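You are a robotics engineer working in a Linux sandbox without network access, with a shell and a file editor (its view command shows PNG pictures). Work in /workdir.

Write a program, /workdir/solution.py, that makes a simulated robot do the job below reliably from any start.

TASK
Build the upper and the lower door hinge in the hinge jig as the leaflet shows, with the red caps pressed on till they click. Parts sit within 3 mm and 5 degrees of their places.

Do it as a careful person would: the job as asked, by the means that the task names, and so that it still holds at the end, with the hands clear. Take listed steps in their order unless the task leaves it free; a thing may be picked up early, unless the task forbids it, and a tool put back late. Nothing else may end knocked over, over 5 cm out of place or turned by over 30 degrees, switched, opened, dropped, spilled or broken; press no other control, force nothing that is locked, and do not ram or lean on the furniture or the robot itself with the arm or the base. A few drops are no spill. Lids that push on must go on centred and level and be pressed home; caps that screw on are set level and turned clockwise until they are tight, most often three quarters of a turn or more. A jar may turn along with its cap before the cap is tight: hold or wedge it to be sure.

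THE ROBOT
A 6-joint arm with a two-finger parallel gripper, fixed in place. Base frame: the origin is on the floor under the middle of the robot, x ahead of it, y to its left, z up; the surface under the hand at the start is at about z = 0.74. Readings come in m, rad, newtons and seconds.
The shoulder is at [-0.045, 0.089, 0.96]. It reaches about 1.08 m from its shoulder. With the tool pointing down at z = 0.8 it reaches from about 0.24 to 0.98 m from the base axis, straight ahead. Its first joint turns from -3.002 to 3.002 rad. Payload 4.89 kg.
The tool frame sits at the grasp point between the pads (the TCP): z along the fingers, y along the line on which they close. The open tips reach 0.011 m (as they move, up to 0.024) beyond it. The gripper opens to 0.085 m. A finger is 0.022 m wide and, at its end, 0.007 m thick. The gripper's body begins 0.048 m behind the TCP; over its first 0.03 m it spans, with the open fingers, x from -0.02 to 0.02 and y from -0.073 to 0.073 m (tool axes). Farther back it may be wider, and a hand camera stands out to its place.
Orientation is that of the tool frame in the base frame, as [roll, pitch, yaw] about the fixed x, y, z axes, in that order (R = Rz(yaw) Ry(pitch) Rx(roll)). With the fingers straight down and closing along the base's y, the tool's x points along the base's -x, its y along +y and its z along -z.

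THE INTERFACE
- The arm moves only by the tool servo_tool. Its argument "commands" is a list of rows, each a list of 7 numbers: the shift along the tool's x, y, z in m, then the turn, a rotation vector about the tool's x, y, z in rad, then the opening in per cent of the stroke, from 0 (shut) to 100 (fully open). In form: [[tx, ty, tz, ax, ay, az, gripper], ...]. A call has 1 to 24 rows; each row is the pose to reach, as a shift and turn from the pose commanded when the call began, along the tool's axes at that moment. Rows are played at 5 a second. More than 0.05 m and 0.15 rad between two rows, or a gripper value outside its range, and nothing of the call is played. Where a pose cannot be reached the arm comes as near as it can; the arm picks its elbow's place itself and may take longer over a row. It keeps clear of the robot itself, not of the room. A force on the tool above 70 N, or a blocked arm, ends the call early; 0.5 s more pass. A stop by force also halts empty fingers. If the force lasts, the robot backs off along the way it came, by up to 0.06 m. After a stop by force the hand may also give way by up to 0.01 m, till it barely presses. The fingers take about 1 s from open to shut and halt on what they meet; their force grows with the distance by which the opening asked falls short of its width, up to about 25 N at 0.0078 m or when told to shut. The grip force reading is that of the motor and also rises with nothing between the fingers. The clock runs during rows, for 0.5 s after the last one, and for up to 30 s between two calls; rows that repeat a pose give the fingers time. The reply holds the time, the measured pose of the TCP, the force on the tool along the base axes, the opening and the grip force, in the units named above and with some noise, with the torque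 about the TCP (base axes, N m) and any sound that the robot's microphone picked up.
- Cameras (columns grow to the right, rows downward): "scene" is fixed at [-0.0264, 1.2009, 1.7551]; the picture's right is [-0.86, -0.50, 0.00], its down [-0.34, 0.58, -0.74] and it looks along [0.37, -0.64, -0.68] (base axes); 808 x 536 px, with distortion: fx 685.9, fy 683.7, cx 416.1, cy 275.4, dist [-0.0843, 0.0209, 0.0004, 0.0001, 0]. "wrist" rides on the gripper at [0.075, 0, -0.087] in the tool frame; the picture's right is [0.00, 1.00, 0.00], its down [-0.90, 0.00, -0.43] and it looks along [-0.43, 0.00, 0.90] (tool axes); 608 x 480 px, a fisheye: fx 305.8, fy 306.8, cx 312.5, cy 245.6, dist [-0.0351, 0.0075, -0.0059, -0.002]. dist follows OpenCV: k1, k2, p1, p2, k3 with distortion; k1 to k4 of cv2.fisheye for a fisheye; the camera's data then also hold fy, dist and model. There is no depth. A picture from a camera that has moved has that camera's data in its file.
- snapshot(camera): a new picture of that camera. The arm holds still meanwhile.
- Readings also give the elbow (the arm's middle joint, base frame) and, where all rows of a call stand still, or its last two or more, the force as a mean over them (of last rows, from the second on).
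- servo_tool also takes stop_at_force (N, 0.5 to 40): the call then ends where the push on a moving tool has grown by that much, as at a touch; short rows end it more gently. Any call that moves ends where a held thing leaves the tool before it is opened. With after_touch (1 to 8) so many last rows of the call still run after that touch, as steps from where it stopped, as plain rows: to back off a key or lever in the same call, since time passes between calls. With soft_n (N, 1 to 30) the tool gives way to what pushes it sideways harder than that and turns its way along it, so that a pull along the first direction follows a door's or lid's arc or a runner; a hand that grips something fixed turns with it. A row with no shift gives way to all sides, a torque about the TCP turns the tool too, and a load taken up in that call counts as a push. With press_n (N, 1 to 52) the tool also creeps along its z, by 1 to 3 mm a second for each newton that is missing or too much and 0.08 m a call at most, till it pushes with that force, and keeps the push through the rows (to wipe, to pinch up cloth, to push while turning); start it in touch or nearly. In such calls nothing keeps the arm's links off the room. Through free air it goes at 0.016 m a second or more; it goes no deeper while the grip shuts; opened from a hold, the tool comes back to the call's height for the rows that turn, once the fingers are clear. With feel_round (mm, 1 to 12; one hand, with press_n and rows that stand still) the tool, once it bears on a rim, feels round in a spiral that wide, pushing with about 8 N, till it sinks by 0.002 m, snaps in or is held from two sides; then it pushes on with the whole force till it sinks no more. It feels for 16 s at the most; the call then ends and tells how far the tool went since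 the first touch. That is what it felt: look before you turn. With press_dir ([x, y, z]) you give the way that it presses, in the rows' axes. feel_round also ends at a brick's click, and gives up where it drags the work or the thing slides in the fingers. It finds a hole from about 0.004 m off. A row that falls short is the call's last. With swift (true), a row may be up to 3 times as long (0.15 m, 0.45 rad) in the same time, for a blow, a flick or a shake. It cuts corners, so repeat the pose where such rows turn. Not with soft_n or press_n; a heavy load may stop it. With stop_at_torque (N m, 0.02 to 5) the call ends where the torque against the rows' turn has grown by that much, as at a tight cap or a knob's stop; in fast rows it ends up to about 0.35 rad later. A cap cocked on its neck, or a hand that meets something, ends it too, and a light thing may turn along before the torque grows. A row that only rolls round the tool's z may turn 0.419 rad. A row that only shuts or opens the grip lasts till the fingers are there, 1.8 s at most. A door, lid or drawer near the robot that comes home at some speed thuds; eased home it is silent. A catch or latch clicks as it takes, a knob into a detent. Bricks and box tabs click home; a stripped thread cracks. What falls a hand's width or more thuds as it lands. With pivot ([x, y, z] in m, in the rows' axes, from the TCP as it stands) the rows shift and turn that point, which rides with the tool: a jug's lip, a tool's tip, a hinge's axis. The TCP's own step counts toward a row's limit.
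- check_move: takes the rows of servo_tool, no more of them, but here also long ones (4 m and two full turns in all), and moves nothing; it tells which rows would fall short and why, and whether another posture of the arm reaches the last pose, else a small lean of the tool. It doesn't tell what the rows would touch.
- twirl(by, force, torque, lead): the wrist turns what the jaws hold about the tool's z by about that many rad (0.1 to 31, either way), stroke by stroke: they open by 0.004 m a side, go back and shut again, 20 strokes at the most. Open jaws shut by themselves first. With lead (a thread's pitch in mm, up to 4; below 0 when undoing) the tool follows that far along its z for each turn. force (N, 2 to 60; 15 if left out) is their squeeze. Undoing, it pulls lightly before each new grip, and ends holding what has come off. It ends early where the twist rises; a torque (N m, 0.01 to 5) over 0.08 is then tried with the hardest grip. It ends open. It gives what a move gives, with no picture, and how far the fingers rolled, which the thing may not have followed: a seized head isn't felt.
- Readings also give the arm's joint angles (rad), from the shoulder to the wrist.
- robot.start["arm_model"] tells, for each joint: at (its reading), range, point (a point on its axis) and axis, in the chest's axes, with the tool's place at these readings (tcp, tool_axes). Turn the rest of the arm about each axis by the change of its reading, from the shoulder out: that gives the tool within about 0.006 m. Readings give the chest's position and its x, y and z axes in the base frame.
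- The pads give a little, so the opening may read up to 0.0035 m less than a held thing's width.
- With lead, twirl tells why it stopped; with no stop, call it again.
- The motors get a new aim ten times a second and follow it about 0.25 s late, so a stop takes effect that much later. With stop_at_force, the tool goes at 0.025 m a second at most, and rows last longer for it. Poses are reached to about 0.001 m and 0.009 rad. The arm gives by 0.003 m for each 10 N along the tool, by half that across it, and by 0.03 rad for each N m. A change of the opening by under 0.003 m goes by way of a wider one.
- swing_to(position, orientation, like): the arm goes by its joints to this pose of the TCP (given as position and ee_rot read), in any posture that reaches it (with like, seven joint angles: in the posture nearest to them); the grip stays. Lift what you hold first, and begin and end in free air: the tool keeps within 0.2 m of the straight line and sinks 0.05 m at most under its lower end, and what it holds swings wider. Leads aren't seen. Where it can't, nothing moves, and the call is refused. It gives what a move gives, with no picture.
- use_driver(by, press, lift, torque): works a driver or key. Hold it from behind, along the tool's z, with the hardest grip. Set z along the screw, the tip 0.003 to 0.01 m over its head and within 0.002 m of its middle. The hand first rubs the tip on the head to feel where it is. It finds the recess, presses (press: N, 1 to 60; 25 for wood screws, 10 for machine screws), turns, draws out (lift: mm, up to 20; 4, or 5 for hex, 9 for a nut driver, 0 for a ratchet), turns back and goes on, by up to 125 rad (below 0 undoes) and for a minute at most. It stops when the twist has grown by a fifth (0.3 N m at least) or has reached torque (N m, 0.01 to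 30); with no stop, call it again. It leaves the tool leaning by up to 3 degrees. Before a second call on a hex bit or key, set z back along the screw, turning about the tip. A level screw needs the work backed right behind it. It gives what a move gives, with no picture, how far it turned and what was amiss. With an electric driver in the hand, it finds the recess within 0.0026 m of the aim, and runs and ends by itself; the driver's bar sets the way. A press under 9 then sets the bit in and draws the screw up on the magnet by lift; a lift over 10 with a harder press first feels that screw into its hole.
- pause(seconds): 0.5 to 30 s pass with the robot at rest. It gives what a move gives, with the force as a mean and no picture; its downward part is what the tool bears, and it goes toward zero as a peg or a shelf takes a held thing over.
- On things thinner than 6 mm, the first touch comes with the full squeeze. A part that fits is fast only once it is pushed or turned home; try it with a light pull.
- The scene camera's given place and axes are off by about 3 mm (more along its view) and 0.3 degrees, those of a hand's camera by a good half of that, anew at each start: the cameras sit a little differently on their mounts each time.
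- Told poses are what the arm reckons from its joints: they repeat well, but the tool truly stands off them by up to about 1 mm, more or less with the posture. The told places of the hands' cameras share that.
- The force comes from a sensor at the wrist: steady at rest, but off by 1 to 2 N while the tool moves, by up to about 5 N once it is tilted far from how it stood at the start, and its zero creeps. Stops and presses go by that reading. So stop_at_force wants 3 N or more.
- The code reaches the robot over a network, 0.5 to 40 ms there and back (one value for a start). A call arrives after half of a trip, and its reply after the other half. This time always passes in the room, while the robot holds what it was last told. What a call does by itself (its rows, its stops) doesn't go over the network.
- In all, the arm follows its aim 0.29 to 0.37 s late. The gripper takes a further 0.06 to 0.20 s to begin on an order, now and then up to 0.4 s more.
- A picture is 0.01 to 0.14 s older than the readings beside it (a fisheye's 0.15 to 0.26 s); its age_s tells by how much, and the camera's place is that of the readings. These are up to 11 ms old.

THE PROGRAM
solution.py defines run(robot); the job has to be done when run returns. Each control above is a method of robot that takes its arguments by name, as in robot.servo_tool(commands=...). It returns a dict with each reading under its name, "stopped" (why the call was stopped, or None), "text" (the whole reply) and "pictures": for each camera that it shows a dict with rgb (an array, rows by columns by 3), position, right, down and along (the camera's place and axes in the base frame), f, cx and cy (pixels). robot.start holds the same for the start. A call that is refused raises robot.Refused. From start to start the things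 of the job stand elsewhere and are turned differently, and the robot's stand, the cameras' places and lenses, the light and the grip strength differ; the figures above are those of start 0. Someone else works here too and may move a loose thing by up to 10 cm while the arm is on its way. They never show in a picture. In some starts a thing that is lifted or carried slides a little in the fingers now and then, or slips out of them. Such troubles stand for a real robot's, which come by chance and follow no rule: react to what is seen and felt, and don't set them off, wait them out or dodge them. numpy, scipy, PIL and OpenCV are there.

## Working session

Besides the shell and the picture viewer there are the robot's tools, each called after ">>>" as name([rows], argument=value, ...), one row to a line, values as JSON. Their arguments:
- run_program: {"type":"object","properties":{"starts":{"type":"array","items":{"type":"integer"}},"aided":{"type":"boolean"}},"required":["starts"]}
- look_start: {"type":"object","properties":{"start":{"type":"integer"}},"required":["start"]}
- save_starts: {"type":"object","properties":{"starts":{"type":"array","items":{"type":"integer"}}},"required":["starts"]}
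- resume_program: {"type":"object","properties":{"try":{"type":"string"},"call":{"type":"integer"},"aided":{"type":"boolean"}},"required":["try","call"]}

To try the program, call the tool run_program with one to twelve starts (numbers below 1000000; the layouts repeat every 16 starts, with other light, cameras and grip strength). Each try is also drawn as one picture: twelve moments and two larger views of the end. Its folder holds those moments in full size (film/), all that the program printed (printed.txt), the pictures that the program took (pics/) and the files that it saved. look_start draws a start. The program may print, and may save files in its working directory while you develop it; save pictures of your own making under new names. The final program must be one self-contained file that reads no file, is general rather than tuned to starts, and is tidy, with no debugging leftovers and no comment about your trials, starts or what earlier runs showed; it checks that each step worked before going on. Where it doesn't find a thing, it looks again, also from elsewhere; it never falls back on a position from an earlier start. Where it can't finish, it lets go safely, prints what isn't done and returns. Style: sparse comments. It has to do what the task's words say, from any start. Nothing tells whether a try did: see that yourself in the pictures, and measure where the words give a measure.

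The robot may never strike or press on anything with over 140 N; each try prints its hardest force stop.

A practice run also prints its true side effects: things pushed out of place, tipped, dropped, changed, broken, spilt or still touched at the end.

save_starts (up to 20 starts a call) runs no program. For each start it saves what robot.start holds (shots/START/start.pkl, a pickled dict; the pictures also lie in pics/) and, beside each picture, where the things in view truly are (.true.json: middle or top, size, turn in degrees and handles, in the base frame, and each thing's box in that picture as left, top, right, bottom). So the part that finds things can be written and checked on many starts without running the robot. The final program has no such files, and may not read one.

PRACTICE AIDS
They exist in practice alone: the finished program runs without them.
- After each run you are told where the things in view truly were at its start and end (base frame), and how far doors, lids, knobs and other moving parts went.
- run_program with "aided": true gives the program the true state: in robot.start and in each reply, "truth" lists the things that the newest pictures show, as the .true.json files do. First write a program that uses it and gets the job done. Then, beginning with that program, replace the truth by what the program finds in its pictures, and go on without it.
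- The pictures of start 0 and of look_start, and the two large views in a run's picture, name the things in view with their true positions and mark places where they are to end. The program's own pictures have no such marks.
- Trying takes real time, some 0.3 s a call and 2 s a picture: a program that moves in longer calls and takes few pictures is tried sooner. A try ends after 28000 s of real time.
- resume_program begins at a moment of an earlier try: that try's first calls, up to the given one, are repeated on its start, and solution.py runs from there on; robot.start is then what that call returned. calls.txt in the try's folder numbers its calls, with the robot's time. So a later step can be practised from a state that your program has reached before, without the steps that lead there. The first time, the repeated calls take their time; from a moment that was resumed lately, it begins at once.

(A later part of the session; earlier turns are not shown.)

```bash
cd /workdir && ls -la dev dev/src && wc -l dev/src/*.py && cat dev/spy.py && cat dev/sm.py && cat dev/build.py
```

```text
dev:
total 312
drwxr-xr-x 3 agent agent  4096 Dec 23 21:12 .
drwxr-xr-x 8 agent agent  4096 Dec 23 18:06 ..
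-rw-r--r-- 1 agent agent   342 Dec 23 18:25 build.py
-rw-r--r-- 1 agent agent   713 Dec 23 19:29 collect.py
-rw-r--r-- 1 agent agent   880 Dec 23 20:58 ds.py
-rw-r--r-- 1 agent agent   920 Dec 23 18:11 fing.py
-rw-r--r-- 1 agent agent  6609 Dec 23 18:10 fitlib.py
-rw-r--r-- 1 agent agent  1775 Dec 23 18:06 geo.py
-rw-r--r-- 1 agent agent  2044 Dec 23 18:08 jig.py
-rw-r--r-- 1 agent agent   328 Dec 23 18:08 jig2.py
-rw-r--r-- 1 agent agent   487 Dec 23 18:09 jig3.py
-rw-r--r-- 1 agent agent   906 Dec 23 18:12 jig4.py
-rw-r--r-- 1 agent agent  1049 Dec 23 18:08 jigpar.pkl
-rw-r--r-- 1 agent agent  1032 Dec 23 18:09 jigpar2.pkl
-rw-r--r-- 1 agent agent  1032 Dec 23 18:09 jigpar_1.0.pkl
-rw-r--r-- 1 agent agent  1032 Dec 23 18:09 jigpar_1.6.pkl
-rw-r--r-- 1 agent agent  1032 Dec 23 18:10 jigpar_2.2.pkl
-rw-r--r-- 1 agent agent  1975 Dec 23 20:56 lg.py
-rw-r--r-- 1 agent agent  1099 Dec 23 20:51 mv.py
-rw-r--r-- 1 agent agent  1296 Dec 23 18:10 parts.py
-rw-r--r-- 1 agent agent   960 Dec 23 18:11 rel.py
-rw-r--r-- 1 agent agent  1672 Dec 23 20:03 sm.py
-rw-r--r-- 1 agent agent  1290 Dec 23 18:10 small.py
-rw-r--r-- 1 agent agent 92751 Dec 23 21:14 sol.py
-rw-r--r-- 1 agent agent  4850 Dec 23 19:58 spy.py
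drwxr-xr-x 2 agent agent  4096 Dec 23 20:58 src
-rw-r--r-- 1 agent agent  2552 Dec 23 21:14 t1.py
-rw-r--r-- 1 agent agent  2097 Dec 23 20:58 t10.py
-rw-r--r-- 1 agent agent   606 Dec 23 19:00 t11.py
-rw-r--r-- 1 agent agent  1355 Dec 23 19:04 t12.py
-rw-r--r-- 1 agent agent   502 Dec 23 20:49 t13.py
-rw-r--r-- 1 agent agent  1294 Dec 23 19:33 t14.py
-rw-r--r-- 1 agent agent   731 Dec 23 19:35 t15.py
-rw-r--r-- 1 agent agent  2916 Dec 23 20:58 t16.py
-rw-r--r-- 1 agent agent   747 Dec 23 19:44 t17.py
-rw-r--r-- 1 agent agent   864 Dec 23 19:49 t18.py
-rw-r--r-- 1 agent agent   571 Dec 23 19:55 t19.py
-rw-r--r-- 1 agent agent   775 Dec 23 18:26 t2.py
-rw-r--r-- 1 agent agent  1208 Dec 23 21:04 t20.py
-rw-r--r-- 1 agent agent  1545 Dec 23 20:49 t21.py
-rw-r--r-- 1 agent agent   923 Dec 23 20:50 t22.py
-rw-r--r-- 1 agent agent   757 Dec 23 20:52 t23.py
-rw-r--r-- 1 agent agent  1254 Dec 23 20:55 t24.py
-rw-r--r-- 1 agent agent   811 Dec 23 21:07 t25.py
-rw-r--r-- 1 agent agent  2031 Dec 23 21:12 t26.py
-rw-r--r-- 1 agent agent   842 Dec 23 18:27 t3.py
-rw-r--r-- 1 agent agent   958 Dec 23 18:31 t4.py
-rw-r--r-- 1 agent agent   531 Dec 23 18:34 t5.py
-rw-r--r-- 1 agent agent   508 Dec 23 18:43 t6.py
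-rw-r--r-- 1 agent agent   558 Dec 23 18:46 t7.py
-rw-r--r-- 1 agent agent  1518 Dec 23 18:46 t8.py
-rw-r--r-- 1 agent agent  1963 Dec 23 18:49 t9.py
-rw-r--r-- 1 agent agent  4266 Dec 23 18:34 x1.py

dev/src:
total 112
drwxr-xr-x 2 agent agent  4096 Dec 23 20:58 .
drwxr-xr-x 3 agent agent  4096 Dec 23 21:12 ..
-rw-r--r-- 1 agent agent  8598 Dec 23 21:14 a_shapes.py
-rw-r--r-- 1 agent agent  7326 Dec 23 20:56 b_hand.py
-rw-r--r-- 1 agent agent  6962 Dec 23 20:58 c_view.py
-rw-r--r-- 1 agent agent  5172 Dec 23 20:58 d_fixtures.py
-rw-r--r-- 1 agent agent  7529 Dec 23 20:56 e_fit.py
-rw-r--r-- 1 agent agent 16095 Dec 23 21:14 f_parts.py
-rw-r--r-- 1 agent agent 16327 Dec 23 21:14 g_plan.py
-rw-r--r-- 1 agent agent 24742 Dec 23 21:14 h_job.py
  221 dev/src/a_shapes.py
  146 dev/src/b_hand.py
  128 dev/src/c_view.py
  102 dev/src/d_fixtures.py
  137 dev/src/e_fit.py
  302 dev/src/f_parts.py
  304 dev/src/g_plan.py
  491 dev/src/h_job.py
 1831 total
import pickle as _pk, time as _tm, traceback as _tb
_LOG=[]; _T=[0.0]; _N=[0]; _VIEWS=[]
def _ps(P): return f'({P.p[0]*1e3:.1f},{P.p[1]*1e3:.1f},{P.p[2]*1e3:.1f}) y{np.degrees(P.yaw):.1f} t{np.degrees(np.arccos(np.clip(P.R[2,2],-1,1))):.1f}'
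def _f(a):
    if isinstance(a,Part): return f'{a.kind}/{a.rest} {_ps(Pose(a.middle,a.pose.R))} q{a.quality:.2f}'
    if isinstance(a,Pose): return _ps(a)
    if isinstance(a,Plan): return f"plan c{a.cost:.2f} w{a.grasp.width*1e3:.0f} pick {_ps(a.pick.tool)} o{a.pick.opening*1e3:.0f} {'jig' if a.into_jig else 'SPOT'} {_ps(a.place.tool)}"
    if isinstance(a,(list,tuple)): return '['+', '.join(_f(x) for x in a if not isinstance(x,View))+']'
    if isinstance(a,(float,np.floating)): return f'{a:.4f}'
    return str(a)
def _say(*a): print(f'[{_N[0]:3d} {_T[0]:5.0f}s]',*a)
class _Spy:
    def __init__(s,r): s._r=r; s.start=r.start; s.Refused=r.Refused
    def __getattr__(s,n):
        def call(**k):
            try: r=getattr(s._r,n)(**k)
            except s.Refused as e: _say('REFUSED',n,e); raise
            _N[0]+=1; _T[0]=r.get('t',_T[0])
            _LOG.append((n,k,{**r,'pictures':{c:{a:b for a,b in p.items() if a!='rgb'} for c,p in r.get('pictures',{}).items()}}))
            if r.get('stopped') and 'as much as was asked' not in r['stopped']: _say('   STOP',r['stopped'][:110],r['position'],r['force'])
            for l in r['text'].splitlines():
                if l.startswith('heard'): _say('   HEARD',l)
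            return r
        return call
def _wrap(cls,name,show):
    fn=getattr(cls,name) if cls else globals()[name]
    def w(*a,**k):
        t=_tm.process_time()
        try: r=fn(*a,**k)
        except Trouble as e:
            if not getattr(e,'said',0): _say('TROUBLE in',name,e); e.said=1
            raise
        m=show(a,r)
        if m is not None: _say(name,m,f'<{_tm.process_time()-t:.1f}s>' if _tm.process_time()-t>2 else '')
        return r
    setattr(cls,name,w) if cls else globals().__setitem__(name,w)
def _keep(a,r):
    b=a[0]; w=b.world
    _VIEWS.append(dict(call=_N[0],cam='wrist' if r.fisheye else 'scene',tool=(b.arm.pose.p,b.arm.pose.R),gap=b.arm.gap,mount=(b.mount.p,b.mount.R),tint=b.tint,by=_tb.extract_stack()[-3].name,
        load=b.load and (b.load.kind,b.load.pose.p,b.load.pose.R,b.grasp.point),
        world=w and dict(**{k:getattr(w,k) and (getattr(w,k).p,getattr(w,k).R) for k in('jig','board','leaflet')},**{k:[(p.kind,p.rest,p.pose.p,p.pose.R,p.quality,p.doubt) for p in getattr(w,k)] for k in('loose','built')})))
_wrap(Builder,'picture',_keep)
for _n in ('find_jig','find_board','find_leaflet'): _wrap(None,_n,lambda a,r:_f(r))
_wrap(None,'calibrate',lambda a,r:f'{_ps(r[0])} {((MOUNT.inv()@r[1]).p*1e3).round(1)} {(rotvec((MOUNT.inv()@r[1]).R)*1e3).round(1)} q{r[2]:.2f}')
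def _truth(): return [t for n,k,r in _LOG[::-1] if n=='snapshot' for t in [r.get('truth',[])]][0]
_KIND={'hinge pin':'pin','flanged bush':'bush','nylon washer':'washer','red locking cap':'cap'}
def _err(kind,pose):
    """true minus believed middle (base, mm), true tilt minus believed, yaw"""
    m=pose(SHAPES[kind].middle); T=[t for t in _truth() if _KIND.get(t['name'],t['name'].replace('hinge ',''))==kind]
    if not T: return ''
    t=min(T,key=lambda t:norm(t['centre']-m))
    return f" ERR {((t['centre']-m)*1e3).round(1)} tilt {t['tilt']-np.degrees(np.arccos(np.clip(pose.R[2,2],-1,1))):.0f}"+('' if kind in ROUND else f" yaw {np.degrees(wrap(np.radians(t['yaw'])-pose.yaw)):.0f}")
_wrap(Builder,'survey',lambda a,r:' '.join(f"{p.kind.replace(' ','')[:7]}/{p.rest}" for p in sorted(a[0].world.loose,key=lambda p:p.kind)))
_wrap(Builder,'seek',lambda a,r:_f(r[0])+_err(r[0].kind,r[0].pose))
_wrap(Builder,'take',lambda a,r:f'{_f(a[2])} gap {a[0].arm.gap*1e3:.1f}')
_ml=Builder.measure_load
def _ml2(b):
    p=b.load.pose; r=_ml(b); pt=b.grasp.point
    _say('in hand',((b.load.pose(pt)-p(pt))*1e3).round(1),f'{np.degrees(rotvec(b.load.pose.R@p.R.T)[1]):.1f}deg q{b.load.quality:.2f}'+_err(b.load.kind,b.arm.pose@b.load.pose)); return r
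Builder.measure_load=_ml2
_wrap(Builder,'lower',lambda a,r:f'short {r*1e3:.1f} off {((a[0].arm.pose.p-a[1].p)*1e3).round(1)[:2]} f{a[0].arm.force}')
_wrap(Builder,'check_seat',lambda a,r:f'{r if r is None else round(r*1e3,1)}'+_err(a[1].kind,a[1].pose))
for _n in ('travel','insert','confirm_load','aim_load','get_bearings'): _wrap(Builder,_n,lambda a,r:None)
_wrap(Builder,'press_cap',lambda a,r:r)
_wrap(Builder,'fit',lambda a,r:f'=== DONE {a[1].kind}')
_run=run
def run(robot):
    try: _run(_Spy(robot))
    except Exception: print(_tb.format_exc())
    finally:
        _say('cpu',round(_tm.process_time()))
        _pk.dump((_LOG,_VIEWS,{**robot.start,'pictures':{c:{a:b for a,b in p.items() if a!='rgb'} for c,p in robot.start['pictures'].items()}}),open('log.pkl','wb'))
        print('\n'*3+' '*3000)
"""sm.py RUN : anomalies per start"""
import sys,glob,re
import numpy as np
for d in sorted(glob.glob(f'/workdir/runs/{int(sys.argv[1]):03d}_*'),key=lambda d:int(d.split('start')[-1])):
    if len(sys.argv)>2 and d.split('start')[-1] not in sys.argv[2:]: continue
    L=[l.rstrip() for l in open(d+'/printed.txt') if l.strip()]
    print('##',d.split('/')[-1],sum('=== DONE' in l for l in L),'done',L[-1][:40]); n=0; kind=''; sv=0; out=[]
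    for l in L:
        show=False
        m=re.search(r'ERR \[(.*?)\] tilt (-?\d+)(?: yaw (-?\d+))?',l); e=np.array(m[1].split(),float) if m else None
        bad=m and (abs(e[:2]).max()>1.9 or abs(e[2])>2.6 or abs(int(m[2]))>2 or m[3] and abs(int(m[3]))>2)
        if ' seek ' in l: kind=l.split('seek ')[1].split(' (')[0]; show=bad
        elif 'in hand' in l: x=re.search(r'hand \[(.*?)\] (\S+)deg q(\S+)',l); show=bad or abs(np.array(x[1].split(),float)).max()>1.5 or abs(float(x[2]))>2 or float(x[3])<.45
        elif 'lower short' in l: show=abs(float(l.split('short ')[1].split()[0]))>(3.5 if 'cap' not in kind else 6)
        elif 'check_seat' in l: v=l.split('check_seat ')[1].split()[0]; show=bad or v=='None' or abs(float(v))>2.5
        elif ' survey ' in l: sv+=1; show=sv>1; l=l[:20]
        elif ' take ' in l: show='SPOT' in l; l=l[:22]+' SPOT'
        elif 'DONE' in l: n+=1
        elif 'HEARD' in l: show='snap' not in l
        elif any(k in l for k in('find_','calibrate',' cpu ','Both hinges')): pass
        else: show=True
        if show: out.append(f'  {n:2d} {kind[:9]:9s} '+re.sub(r'\s+',' ',l).replace('stopped in row','row')[:135])
    print('\n'.join(out[:int(__import__('os').environ.get('N',10))]))
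import glob,sys,os
here=os.path.dirname(os.path.abspath(__file__))
src=''.join(open(f).read() for f in sorted(glob.glob(here+'/src/*.py')))
open(here+'/sol.py','w').write(src)
if len(sys.argv)>1:
    for extra in sys.argv[1:]:
        if extra!='final': src+='\n\n'+open(here+'/'+extra).read()
    open(here+'/../solution.py','w').write(src)
```

```bash
cd /workdir && cat dev/src/h_job.py
```

```text
# ---------------------------------------------------------------- the job

# The leaflet's steps: part, which way up, turn, height of its seat over the jig, and how far the fingers stay over that.
LEAFLET_STEPS = (('pin', UPRIGHT, 0, 0, 0), ('bracket', UPRIGHT, 0, 5.6, 0), ('bush', UPRIGHT, 0, 25.6, 0),
                 ('leaf', UPRIGHT, -np.pi / 2, 29.6, 0), ('bush', INVERTED, 0, 43.6, 12),
                 ('washer', UPRIGHT, 0, 59.6, -2), ('cap', UPRIGHT, 0, 64.5, 0))
PIN_TIP, RING_HEIGHT = 74 * MM, 4 * MM
SURVEY = ((-0.33, -0.14), (-0.33, 0.15), (0.0, 0.17), (0.33, 0.15), (0.33, -0.14), (0.0, -0.17))
MOST_TRIES = 14


class Step:
    """A part's place in the jig. Perched is the part, with a view of it, while it is on its pin but not on its seat."""

    def __init__(self, name, goal, ledge, entry):
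        self.name, self.goal, self.ledge, self.entry = name, goal, ledge, entry
        self.tries, self.trouble, self.perched = 0, None, None


def steps_for(jig):
    for name, rest, yaw, seat, ledge in LEAFLET_STEPS:
        for (x, _), size, hinge in zip(STATIONS, ('short', 'long'), ('upper', 'lower')):
            kind = name if name in ROUND else f'{size} {name}'
            pose = jig @ flat(x * MM, 0, seat * MM, yaw) @ Pose(lie(kind, rest).p * Z, lie(kind, rest).R)
            yield Step(f"{'top ' * (rest == INVERTED)}{name} of the {hinge} hinge", Part(kind, rest, pose), ledge * MM,
                       RING_HEIGHT if name == 'pin' else PIN_TIP - seat * MM)


class Trouble(Exception):
    """A step went wrong; it may be tried again."""


def tool_yaw(tool):
    return np.arctan2(-tool.R[0, 1], tool.R[1, 1])


def seen_at(distance, angle, aside):
    """The point of the tool frame at a distance from the camera, some way towards the fingers and aside."""
    return MOUNT.p + distance * turn((-aside, -angle, 0)) @ Z


def find_in_jig(views, world, step, highest=0.0):
    """A step's part as the views show it, on its seat or up to a height over it; None if they do not show it there."""
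    goal, best, most = step.goal, None, 0.53
    screens = [thing for thing in world.screens(goal.middle) if thing[1] is not goal.pose]
    for height in np.arange(0, highest + MM, 0.004) if views else ():
        spread = np.array([0.5 * MM, 0.5 * MM, 0.0015, 0.015, 0.015, 0.02]) * (3 if height else 1)
        pose, share, _ = refine(views, goal.shape, goal.pose.raised(height), spread, (5, 4, 3, 2)[not height:], screens)
        if goal.kind == 'bush':
            share *= 0.35 + 0.65 * np.mean([colour_support(view, goal.at(pose)) for view in views])
        if share - 0.05 * bool(height) > most and pose.p[2] > goal.pose.p[2] - 0.003:
            best, most = goal.at(pose), share - 0.05 * bool(height)
    return best


def is_seated(part, goal):
    return part is not None and norm(part.pose.p - goal.pose.p) < 0.0028 and norm(rotvec(part.pose.R @ goal.pose.R.T)) < 0.08


class Builder:
    def __init__(self, robot):
        self.robot, self.arm = robot, Arm(robot)
        self.mount, self.tint = MOUNT, None
        self.world = self.load = self.grasp = None
        self.steps, self.surveys = [], 0

    # ------------------------------------------------------------ moving and looking

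    def picture(self, camera='wrist'):
        picture = self.robot.snapshot(camera=camera)['pictures'][camera]
        return View(picture, self.arm.pose, self.arm.gap, self.mount, self.tint) if camera == 'wrist' else View(picture)

    def travel(self, target, opening=None):
        width = self.arm.gap if opening is None else opening
        path = route(self.world, self.arm.aim, target, width, self.load)
        if path is None:
            raise Trouble('there is no clear way for the arm')
        self.arm.follow(path, opening, rest=2)
        self.confirm_load()
        if self.arm.stopped or norm(self.arm.pose.p - target.p) > 0.01:
            raise Trouble('the arm was held up on its way')

    def rise(self):
        lowest = body_cloud(self.arm.aim, self.arm.gap, self.load)
        lowest = self.arm.aim.p[2] - 0.05 if lowest is None else (lowest[:, 2] - lowest[:, 3]).min()
        height = self.world.bench + CARRY_HEIGHT - lowest
        if height > MM:
            first = self.arm.aim.raised(min(height, 0.012))
            self.arm.follow([first] + spaced(first, self.arm.aim.raised(height), 0.03, 0.1, False), rest=2)

    def look_at(self, target, distance, angle, yaws, aside=0.0):
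        """Views of a point with the tool at about these yaws, as far as the arm gets there."""
        base, views = posture(self.arm.aim)[0], []
        for yaw in sorted(yaws, key=lambda yaw: wrap(yaw - base), reverse=bool(wrap(tool_yaw(self.arm.aim) - base) > 0)):
            tool = viewpoint(self.world, target, seen_at(distance, angle, aside), yaw)
            if tool is not None:
                with contextlib.suppress(Trouble):
                    self.travel(tool, STROKE)
                    views.append(self.picture())
        self.world.views = (self.world.views + views)[-12:]
        return views

    def look_at_jig(self, spin=0.0):
        return self.look_at(self.world.jig((0.015, 0.015, 0.03)), 0.21, 0.15, self.world.front + spin + np.array([-1.2, 1.2]))

    # ------------------------------------------------------------ finding things

    def locate_jig(self):
        """Finds the jig from afar; where the arm hides it, the arm draws back and looks from other sides."""
        start, arm = self.robot.start['pictures'], self.arm
        scene, wrist = View(start['scene']), View(start['wrist'], arm.pose, arm.gap)
        self.tint = wrist.tint
        for spin in (0, 1.5, -1.5, 2.8, None):
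            jig, quality = max((find_jig([view]) for view in (scene, wrist)), key=lambda found: found[1])
            if quality > 0.38:
                return jig, scene
            if spin is not None:
                base = posture(arm.aim)[0]
                arm.follow(spaced(arm.aim, pose_at([base, 0.42, 1.2, -0.3, 0, spin]), 0.045, 0.135, True), STROKE, rest=2)
                scene, wrist = self.picture('scene'), self.picture()
        raise Trouble('the jig is not to be seen')

    def get_bearings(self):
        """Measures the jig, and the wrist camera's seat with it, from four sides."""
        jig, scene = self.locate_jig()
        world = self.world = World(jig)
        self.find_fixtures([scene])
        for attempt in range(3):
            views = self.look_at(world.jig((0.025, 0.01, 0.015)), 0.17, 0.3, world.front + attempt + np.arange(4) * np.pi / 2)
            jig, quality = find_jig(views)
            world.jig = jig if quality > 0.4 else world.jig
            jig, mount, quality = calibrate(views, world.jig)
            if quality > 0.6:
                world.jig, world.views, self.mount = jig, [], mount
                return
        raise Trouble('the jig could not be measured')

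    def find_fixtures(self, views):
        world = self.world
        board, quality = find_board(views, world.jig)
        if quality > 0.25:
            world.board = board
            if views[0].fisheye:
                world.board, _, _ = refine(views, BOARD, board, (0.005, 0.005, 1e-4, 1e-4, 1e-4, 0.03), (6, 4, 3, 2),
                                           world.screens(world.jig.p))
        leaflet, quality = find_leaflet(views, world.jig)
        if quality > 0.25:
            world.leaflet = leaflet

    def survey(self):
        """Looks over the whole bench, each time from somewhat different places."""
        world, views = self.world, []
        shift, spin, distance = (((0, 0), 0, 0.29), ((0.08, 0.05), 1.2, 0.25), ((-0.08, -0.05), -1.2, 0.25))[self.surveys % 3]
        self.surveys += 1
        for place in SURVEY:
            views += self.look_at(world.jig((*np.add(place, shift), -JIG_THICKNESS)), distance, 0.12, [world.front + spin])
        self.find_fixtures(views)
        for view in views:
            self.notice(view)

    def notice(self, view, near=None, within=np.inf):
        """Brings the list of loose parts up to date with a view; returns those that it saw."""
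        world = self.world
        found, known, figure = find_parts(view, world, near, within), world.free_area(view), world.figure(view)
        for old in list(world.loose):
            twins = [new for new in found if collide(new, old) or norm((new.middle - old.middle)[:2]) < 0.015]
            distance = norm(old.middle - view.pose.p)
            in_view = distance < SIGHT and view.within(view.project(old.pose(old.shape.hull)), known).mean() > 0.8
            searched = (near is None or norm((old.middle - near)[:2]) < within) and distance < 1.15 * old.doubt
            if in_view and searched and not twins:
                again = settle_on_edges([view], world, old)
                twins = [again] if again.outline > 0.62 else []
                found += twins
            if twins and old.doubt < 0.8 * min(new.doubt for new in twins) and old.quality > 0.62:
                found = [new for new in found if new not in twins]
            elif twins or in_view and (figure[view.silhouette(old.shape, old.pose) > 0].mean() < 0.12 or searched and old.quality < 0.7):
                world.loose.remove(old)
        world.loose += found
        return found

    def look_round(self, place):
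        """Takes stock of the parts about a place."""
        place = place * (1, 1, 0) + Z * self.world.bench
        for view in self.look_at(place, 0.25, 0.1, tool_yaw(self.arm.aim) + np.array([0, 2.2])):
            self.notice(view, place, 0.22)

    def candidates(self, goal, choosy):
        """The loose parts that would do for a goal, the most promising first."""
        perched = [step.perched[0] for step in self.steps if step.perched]
        parts = [part for part in self.world.loose if part.kind == goal.kind and part not in perched
                 and not (choosy and part.kind == 'bush' and part.spins and part.rest != goal.rest and part.kind not in self.world.astray)]
        return sorted(parts, key=lambda part: 0.3 * (part.rest != goal.rest) + 0.3 * (part.spins and part.rest != goal.rest)
                      - min(part.quality, 0.7) + 0.1 * norm((part.middle - self.arm.pose.p)[:2]) - (self.world.off_jig(part.middle) < 0)
                      + 0.25 * sum(norm(tool.p - part.middle) < 0.06 for tool in self.world.shunned))

    def suspects(self, goal):
        """The parts seen only from afar that may have been taken for something else."""
        kinds = [part.kind for part in self.world.loose + self.world.built]
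        return [part for part in self.world.loose if (part.kind in ROUND) == (goal.kind in ROUND) and part.doubt > 0.24
                and (part.quality < 0.62 or part.fallen or kinds.count(part.kind) > sum(s.goal.kind == part.kind for s in self.steps))]

    def seek(self, step):
        """A part for a step, as seen just now from close by, and that view."""
        world, goal, surveys = self.world, step.goal, 0
        for attempt in range(12):
            parts = self.candidates(goal, not surveys) or self.suspects(goal)
            if not parts and surveys == 2:
                break
            if not parts:
                if surveys:
                    world.astray.add(goal.kind)
                self.survey()
                surveys += 1
                continue
            part = parts[0]
            plan = part.kind == goal.kind and not part.fallen and plan_move(world, part, turns_of(goal), step.ledge, True, np.inf)
            yaw = tool_yaw(plan.pick.tool if plan else self.arm.aim) + 0.9 * (attempt // 2 + step.tries // 3)
            views = self.look_at(part.middle, 0.2, 0.05, [yaw], 0.35 * (-1) ** (attempt + step.tries))
            part.doubt = np.inf
            found = self.notice(views[0], part.middle, 0.15) if views else []
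            world.loose = [other for other in world.loose if other is not part]
            for new in self.candidates(goal, not surveys):
                if new in found and norm((new.middle - part.middle)[:2]) < 0.04 and new.doubt < 0.26 + 0.05 * attempt:
                    return new, views[0]
            if part.kind == goal.kind and not any(new.kind == goal.kind and norm(new.middle - part.middle) < 0.12 for new in found):
                self.look_round(part.middle)
        raise Trouble('it is nowhere to be seen')

    # ------------------------------------------------------------ handling

    def take(self, part, plan, view):
        """Hovers over the part, makes sure that it is still there, and grips it."""
        arm, world, grasp, pick = self.arm, self.world, plan.grasp, plan.pick
        height = max(headroom(part, grasp, pick.tool) + 0.016, 0.035)
        world.shunned.append(pick.tool)
        self.travel(pick.tool.raised(height), pick.opening)
        close = self.picture()
        now = settle_on_edges([close], world, pick.part, 0.7)
        if now.outline < 0.45 or norm(now.middle - part.middle) > 0.003:
            raise Trouble('it is no longer where it was')
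        now = settle_on_edges([view, close], world, now, 0.6)
        tool = now.pose @ grasp.tool
        arm.move(tool.raised(height - 0.008))
        arm.move(tool, stop_at_force=6)
        if arm.pose.p[2] > tool.p[2] + 0.002:
            raise Trouble('the fingers met something')
        arm.settle(tool, Z * 0.02, 0.9 * MM)
        off = (arm.pose.inv() @ now.pose)(grasp.point) - grasp.tool.inv()(grasp.point)
        arm.grip(0)
        if not -0.0036 < arm.gap - grasp.width < 0.0016:
            arm.grip(pick.opening)
            raise Trouble('the fingers did not close on it as they should')
        world.shunned.pop()
        world.loose.remove(part)
        self.load, self.grasp = plan.place.part.at(grasp.tool.inv().moved(off * (1, 0, 1))), grasp
        self.rise()
        self.confirm_load()

    def confirm_load(self):
        if self.load is not None and (self.arm.gap < self.grasp.width - 0.004 or 'left the tool' in (self.arm.stopped or '')):
            self.world.astray.add(self.load.kind)
            self.load = None
            raise Trouble('it slipped from the fingers')

    def measure_load(self):
        """Looks whether the part has slid down or swung between the pads, and takes that into account."""
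        view, load = self.picture(), self.load
        point, camera, down = load.pose(self.grasp.point), self.mount.inv(), -Z @ view.tool.R * (1, 0, 1)
        held = lambda x: load.pose.turned(Y * x[2], point).moved(np.cross(Y, down) * x[0] + down * x[1])
        sight = Sight(view, load.shape, lambda x: camera @ held(x), [(pads(view.gap), view.tool)], view.beside_links)
        x = adjust([sight], (0.3 * MM, 0.3 * MM, 0.005), (3, 2))
        plain = best = sight.support(x)[0]
        for slide, swing in itertools.product((0, 0.003, 0.006, 0.009), (0, -0.12, 0.12)):
            trial = adjust([sight], (0.15 * MM, 0.004, 0.1), (5, 3, 2), (0, slide, swing))
            share = sight.support(trial)[0]
            if share > max(best, plain + 0.12):
                x, best = trial, share
        self.load = load.at(held(x))
        self.load.quality = best

    def aim_load(self, target, entry):
        """Brings the load over its target; returns the tool's pose at the seat."""
        self.travel((target.pose @ self.load.pose.inv()).raised(entry + 0.016))
        self.measure_load()
        seat = target.pose @ self.load.pose.inv()
        if skeleton(seat) is None:
            raise Trouble('it has swung too far in the fingers')
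        self.arm.move(seat.raised(entry + 0.003))
        self.arm.settle(seat.raised(entry + 0.003), self.load.pose.p, 0.7 * MM)
        self.confirm_load()
        return seat

    def lower(self, seat, entry):
        """Lowers the load by touch, slowly where it may catch; tells how far short of the seat it stopped."""
        arm = self.arm
        heights, height = [], arm.aim.p[2] - seat.p[2]
        while height > -0.005:
            height -= 0.002 if height > entry - 0.004 or height < 0.018 else 0.005
            heights.append(arm.aim.raised(seat.p[2] + height - arm.aim.p[2]))
        if heights:
            arm.follow(heights, stop_at_force=5)
        self.confirm_load()
        return arm.pose.p[2] - seat.p[2]

    def let_go(self, opening):
        self.arm.grip(opening)
        self.load = None
        self.rise()

    def set_down(self, place):
        self.lower(self.aim_load(place.part, 0.003), 0.003)
        self.let_go(place.opening)
        self.world.loose.append(Part(place.part.kind, place.part.rest, place.part.pose, 0.7, 0.3))

    def insert(self, step, place):
        """Puts the load on its seat in the jig; tells whether it was felt to get there."""
        arm, entry = self.arm, step.entry
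        tolerance = 0.0022 if step.goal.kind == 'pin' else 0.004
        arm.clicked = False
        for _ in range(3):
            seat = self.aim_load(place.part, entry)
            short = self.lower(seat, entry)
            for _ in range(3):
                if short < tolerance or arm.clicked:
                    break
                arm.follow([arm.aim], rest=2, press_n=9, feel_round=3, press_dir=list(map(float, -Z @ arm.aim.R)))
                self.confirm_load()
                before, short = short, self.lower(seat, entry)
                if short > before - 0.001:
                    break
            if short < max(entry - 0.005, tolerance) or arm.clicked:
                break
            arm.shift(Z * 0.015)
        else:
            self.world.shunned.append(place.tool)
            raise Trouble('it does not go on')
        if step.goal.kind == 'cap':
            self.press(15)
        self.let_go(place.opening)
        return arm.clicked if step.goal.kind == 'cap' else abs(short) < tolerance

    def press(self, force):
        """Pushes down, a little at a time, till the cap clicks or the force is reached."""
        arm, pushed = self.arm, 0
        while not arm.clicked and arm.force[2] < force and pushed < force / 1500:
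            pushed += 0.003
            arm.shift(-Z * 0.003, rest=2)
        if arm.force[2] > 4:
            arm.shift(Z * min(pushed, arm.force[2] / 2500))

    def press_cap(self, cap, goal):
        """Presses on a cap's top with the shut fingertips; tells whether it clicked or would go no further."""
        arm = self.arm
        top = Pose(goal.pose(Z * (goal.shape.high[2] + tip_reach(0))), looking_down(self.world.front))
        self.travel(top.raised(cap.pose.p[2] - goal.pose.p[2] + 0.02), 0)
        arm.move(top.raised(-0.003), step=0.003, stop_at_force=5)
        arm.clicked = False
        self.press(45)
        home = arm.clicked or abs(arm.pose.p[2] - top.p[2]) < 0.0015
        self.rise()
        return home

    def free_hand(self):
        """Takes the hand up, and sets down what it still holds."""
        self.rise()
        self.confirm_load()
        if self.load is not None:
            spot = laid(self.load.kind, self.load.rest, free_spot(self.world))
            place = best_stance(self.world, turns_of(spot, True), self.grasp, lambda tool: norm(rotvec(tool.R @ self.arm.aim.R.T)))
            if place is None:
                raise Trouble('there is no place to set it down')
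            self.set_down(place)

    # ------------------------------------------------------------ the steps

    def work_on(self, step):
        """Takes a part into the jig or, if it lies awkwardly, one move nearer to that."""
        world, perched, step.perched = self.world, step.perched, None
        part, view = perched or self.seek(step)
        plan = plan_transfer(world, part, step.goal, step.ledge)
        if plan is None:
            return self.make_room(part)
        self.take(part, plan, view)
        if not plan.into_jig:
            return self.set_down(plan.place)
        felt = self.insert(step, plan.place)
        if felt and is_seated(find_in_jig([self.picture()], world, step), step.goal):
            world.built.append(step.goal)
        else:
            self.inspect(step, felt)

    def make_room(self, part):
        """Moves the nearest neighbour of a part that the hand cannot get at to a free spot."""
        world = self.world
        for other in sorted(world.loose, key=lambda other: norm(other.middle - part.middle))[1:4]:
            targets = turns_of(laid(other.kind, other.rest, free_spot(world)), True)
            plan = norm(other.middle - part.middle) < 0.1 and plan_move(world, other, targets, 0, False, np.inf)
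            if plan:
                self.take(other, plan, world.views[-1])
                return self.set_down(plan.place)
        world.shunned.append(part.pose)
        raise Trouble('the hand cannot get at it')

    def inspect(self, step, felt=False):
        """Looks at the jig: do bare pins still stand, is the step's part on its pin, and what lies about there?"""
        world, views = self.world, self.look_at_jig(0.4 * (step.tries % 3 - 1))
        for pin, bracket in zip(self.steps[:2], self.steps[2:4]):
            if pin.goal in world.built and bracket.goal not in world.built and views and not find_in_jig(views, world, pin):
                if bracket is not step or not find_in_jig(views, world, step, step.entry):
                    world.built.remove(pin.goal)
                    world.astray.add('pin')
        part = find_in_jig(views, world, step, step.entry)
        if part and step.goal.kind == 'cap' and not felt:
            done = self.press_cap(part, step.goal)
        else:
            done = is_seated(part, step.goal) or felt and part is None and step.goal.kind != 'pin'
        if done:
            world.built.append(step.goal)
            return
        world.astray.add(step.goal.kind)
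        for view in views:
            self.notice(view, world.jig((0.03, 0.02, 0)), 0.22)
        if part:
            world.loose = [other for other in world.loose if not collide(other, part)] + [part]
            step.perched, step.trouble = (part, views[-1]), 'it does not go down to its seat'

    def recover(self, step):
        """After a mishap: frees the hand and looks at what has happened."""
        world, place = self.world, self.arm.pose.p
        self.free_hand()
        world.views = []
        if world.off_jig(place) < 0.1 and step.goal.kind in world.astray:
            self.inspect(step)
        if step.goal not in world.built and not step.perched:
            self.look_round(place)

    def check_hinges(self):
        """The steps whose parts are not seen in their places, of those that can be seen at the end."""
        steps = [step for step in self.steps if step.goal.kind not in ('pin', 'bush', 'washer')]
        for spin in (0, 0.7, -0.7):
            views = self.look_at_jig(spin) if steps else []
            steps = [step for step in steps if not is_seated(find_in_jig(views, self.world, step), step.goal)]
        return steps

    def left_to_do(self):
        return [step for step in self.steps if step.goal not in self.world.built]

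    def build(self):
        self.get_bearings()
        self.steps = list(steps_for(self.world.jig))
        self.survey()
        while self.left_to_do():
            step = self.left_to_do()[0]
            step.tries += 1
            if step.tries > MOST_TRIES:
                raise Trouble(f'at the {step.name}, {step.trouble or "it does not get there"}')
            try:
                self.work_on(step)
            except (Trouble, self.robot.Refused) as trouble:
                step.trouble = trouble
                for _ in range(3):
                    with contextlib.suppress(Trouble, self.robot.Refused):
                        self.recover(step)
                        break
                if self.load is not None:
                    raise

    def withdraw(self):
        """Lets go of what the hand may still hold, on the first thing below it, and takes the hand clear."""
        if self.load is not None:
            self.arm.shift(-Z * 0.15, step=0.01, stop_at_force=5)
            self.let_go(self.grasp.width + 0.014)
        if self.world is not None:
            self.rise()
            if skeleton(self.arm.aim.raised(0.06)) is not None:
                self.arm.shift(Z * 0.06)


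def run(robot):
    builder = Builder(robot)
    try:
        builder.build()
        unseen = ', '.join(step.name for step in builder.check_hinges())
        print(f'All parts are fitted, but these are not seen in their places: {unseen}.' if unseen else 'Both hinges are built.')
    except (Trouble, robot.Refused) as trouble:
        left = ', '.join(step.name for step in builder.left_to_do()) if builder.steps else 'both hinges'
        print(f'Stopped: {trouble}. Not done: {left}.')
    finally:
        builder.withdraw()
```

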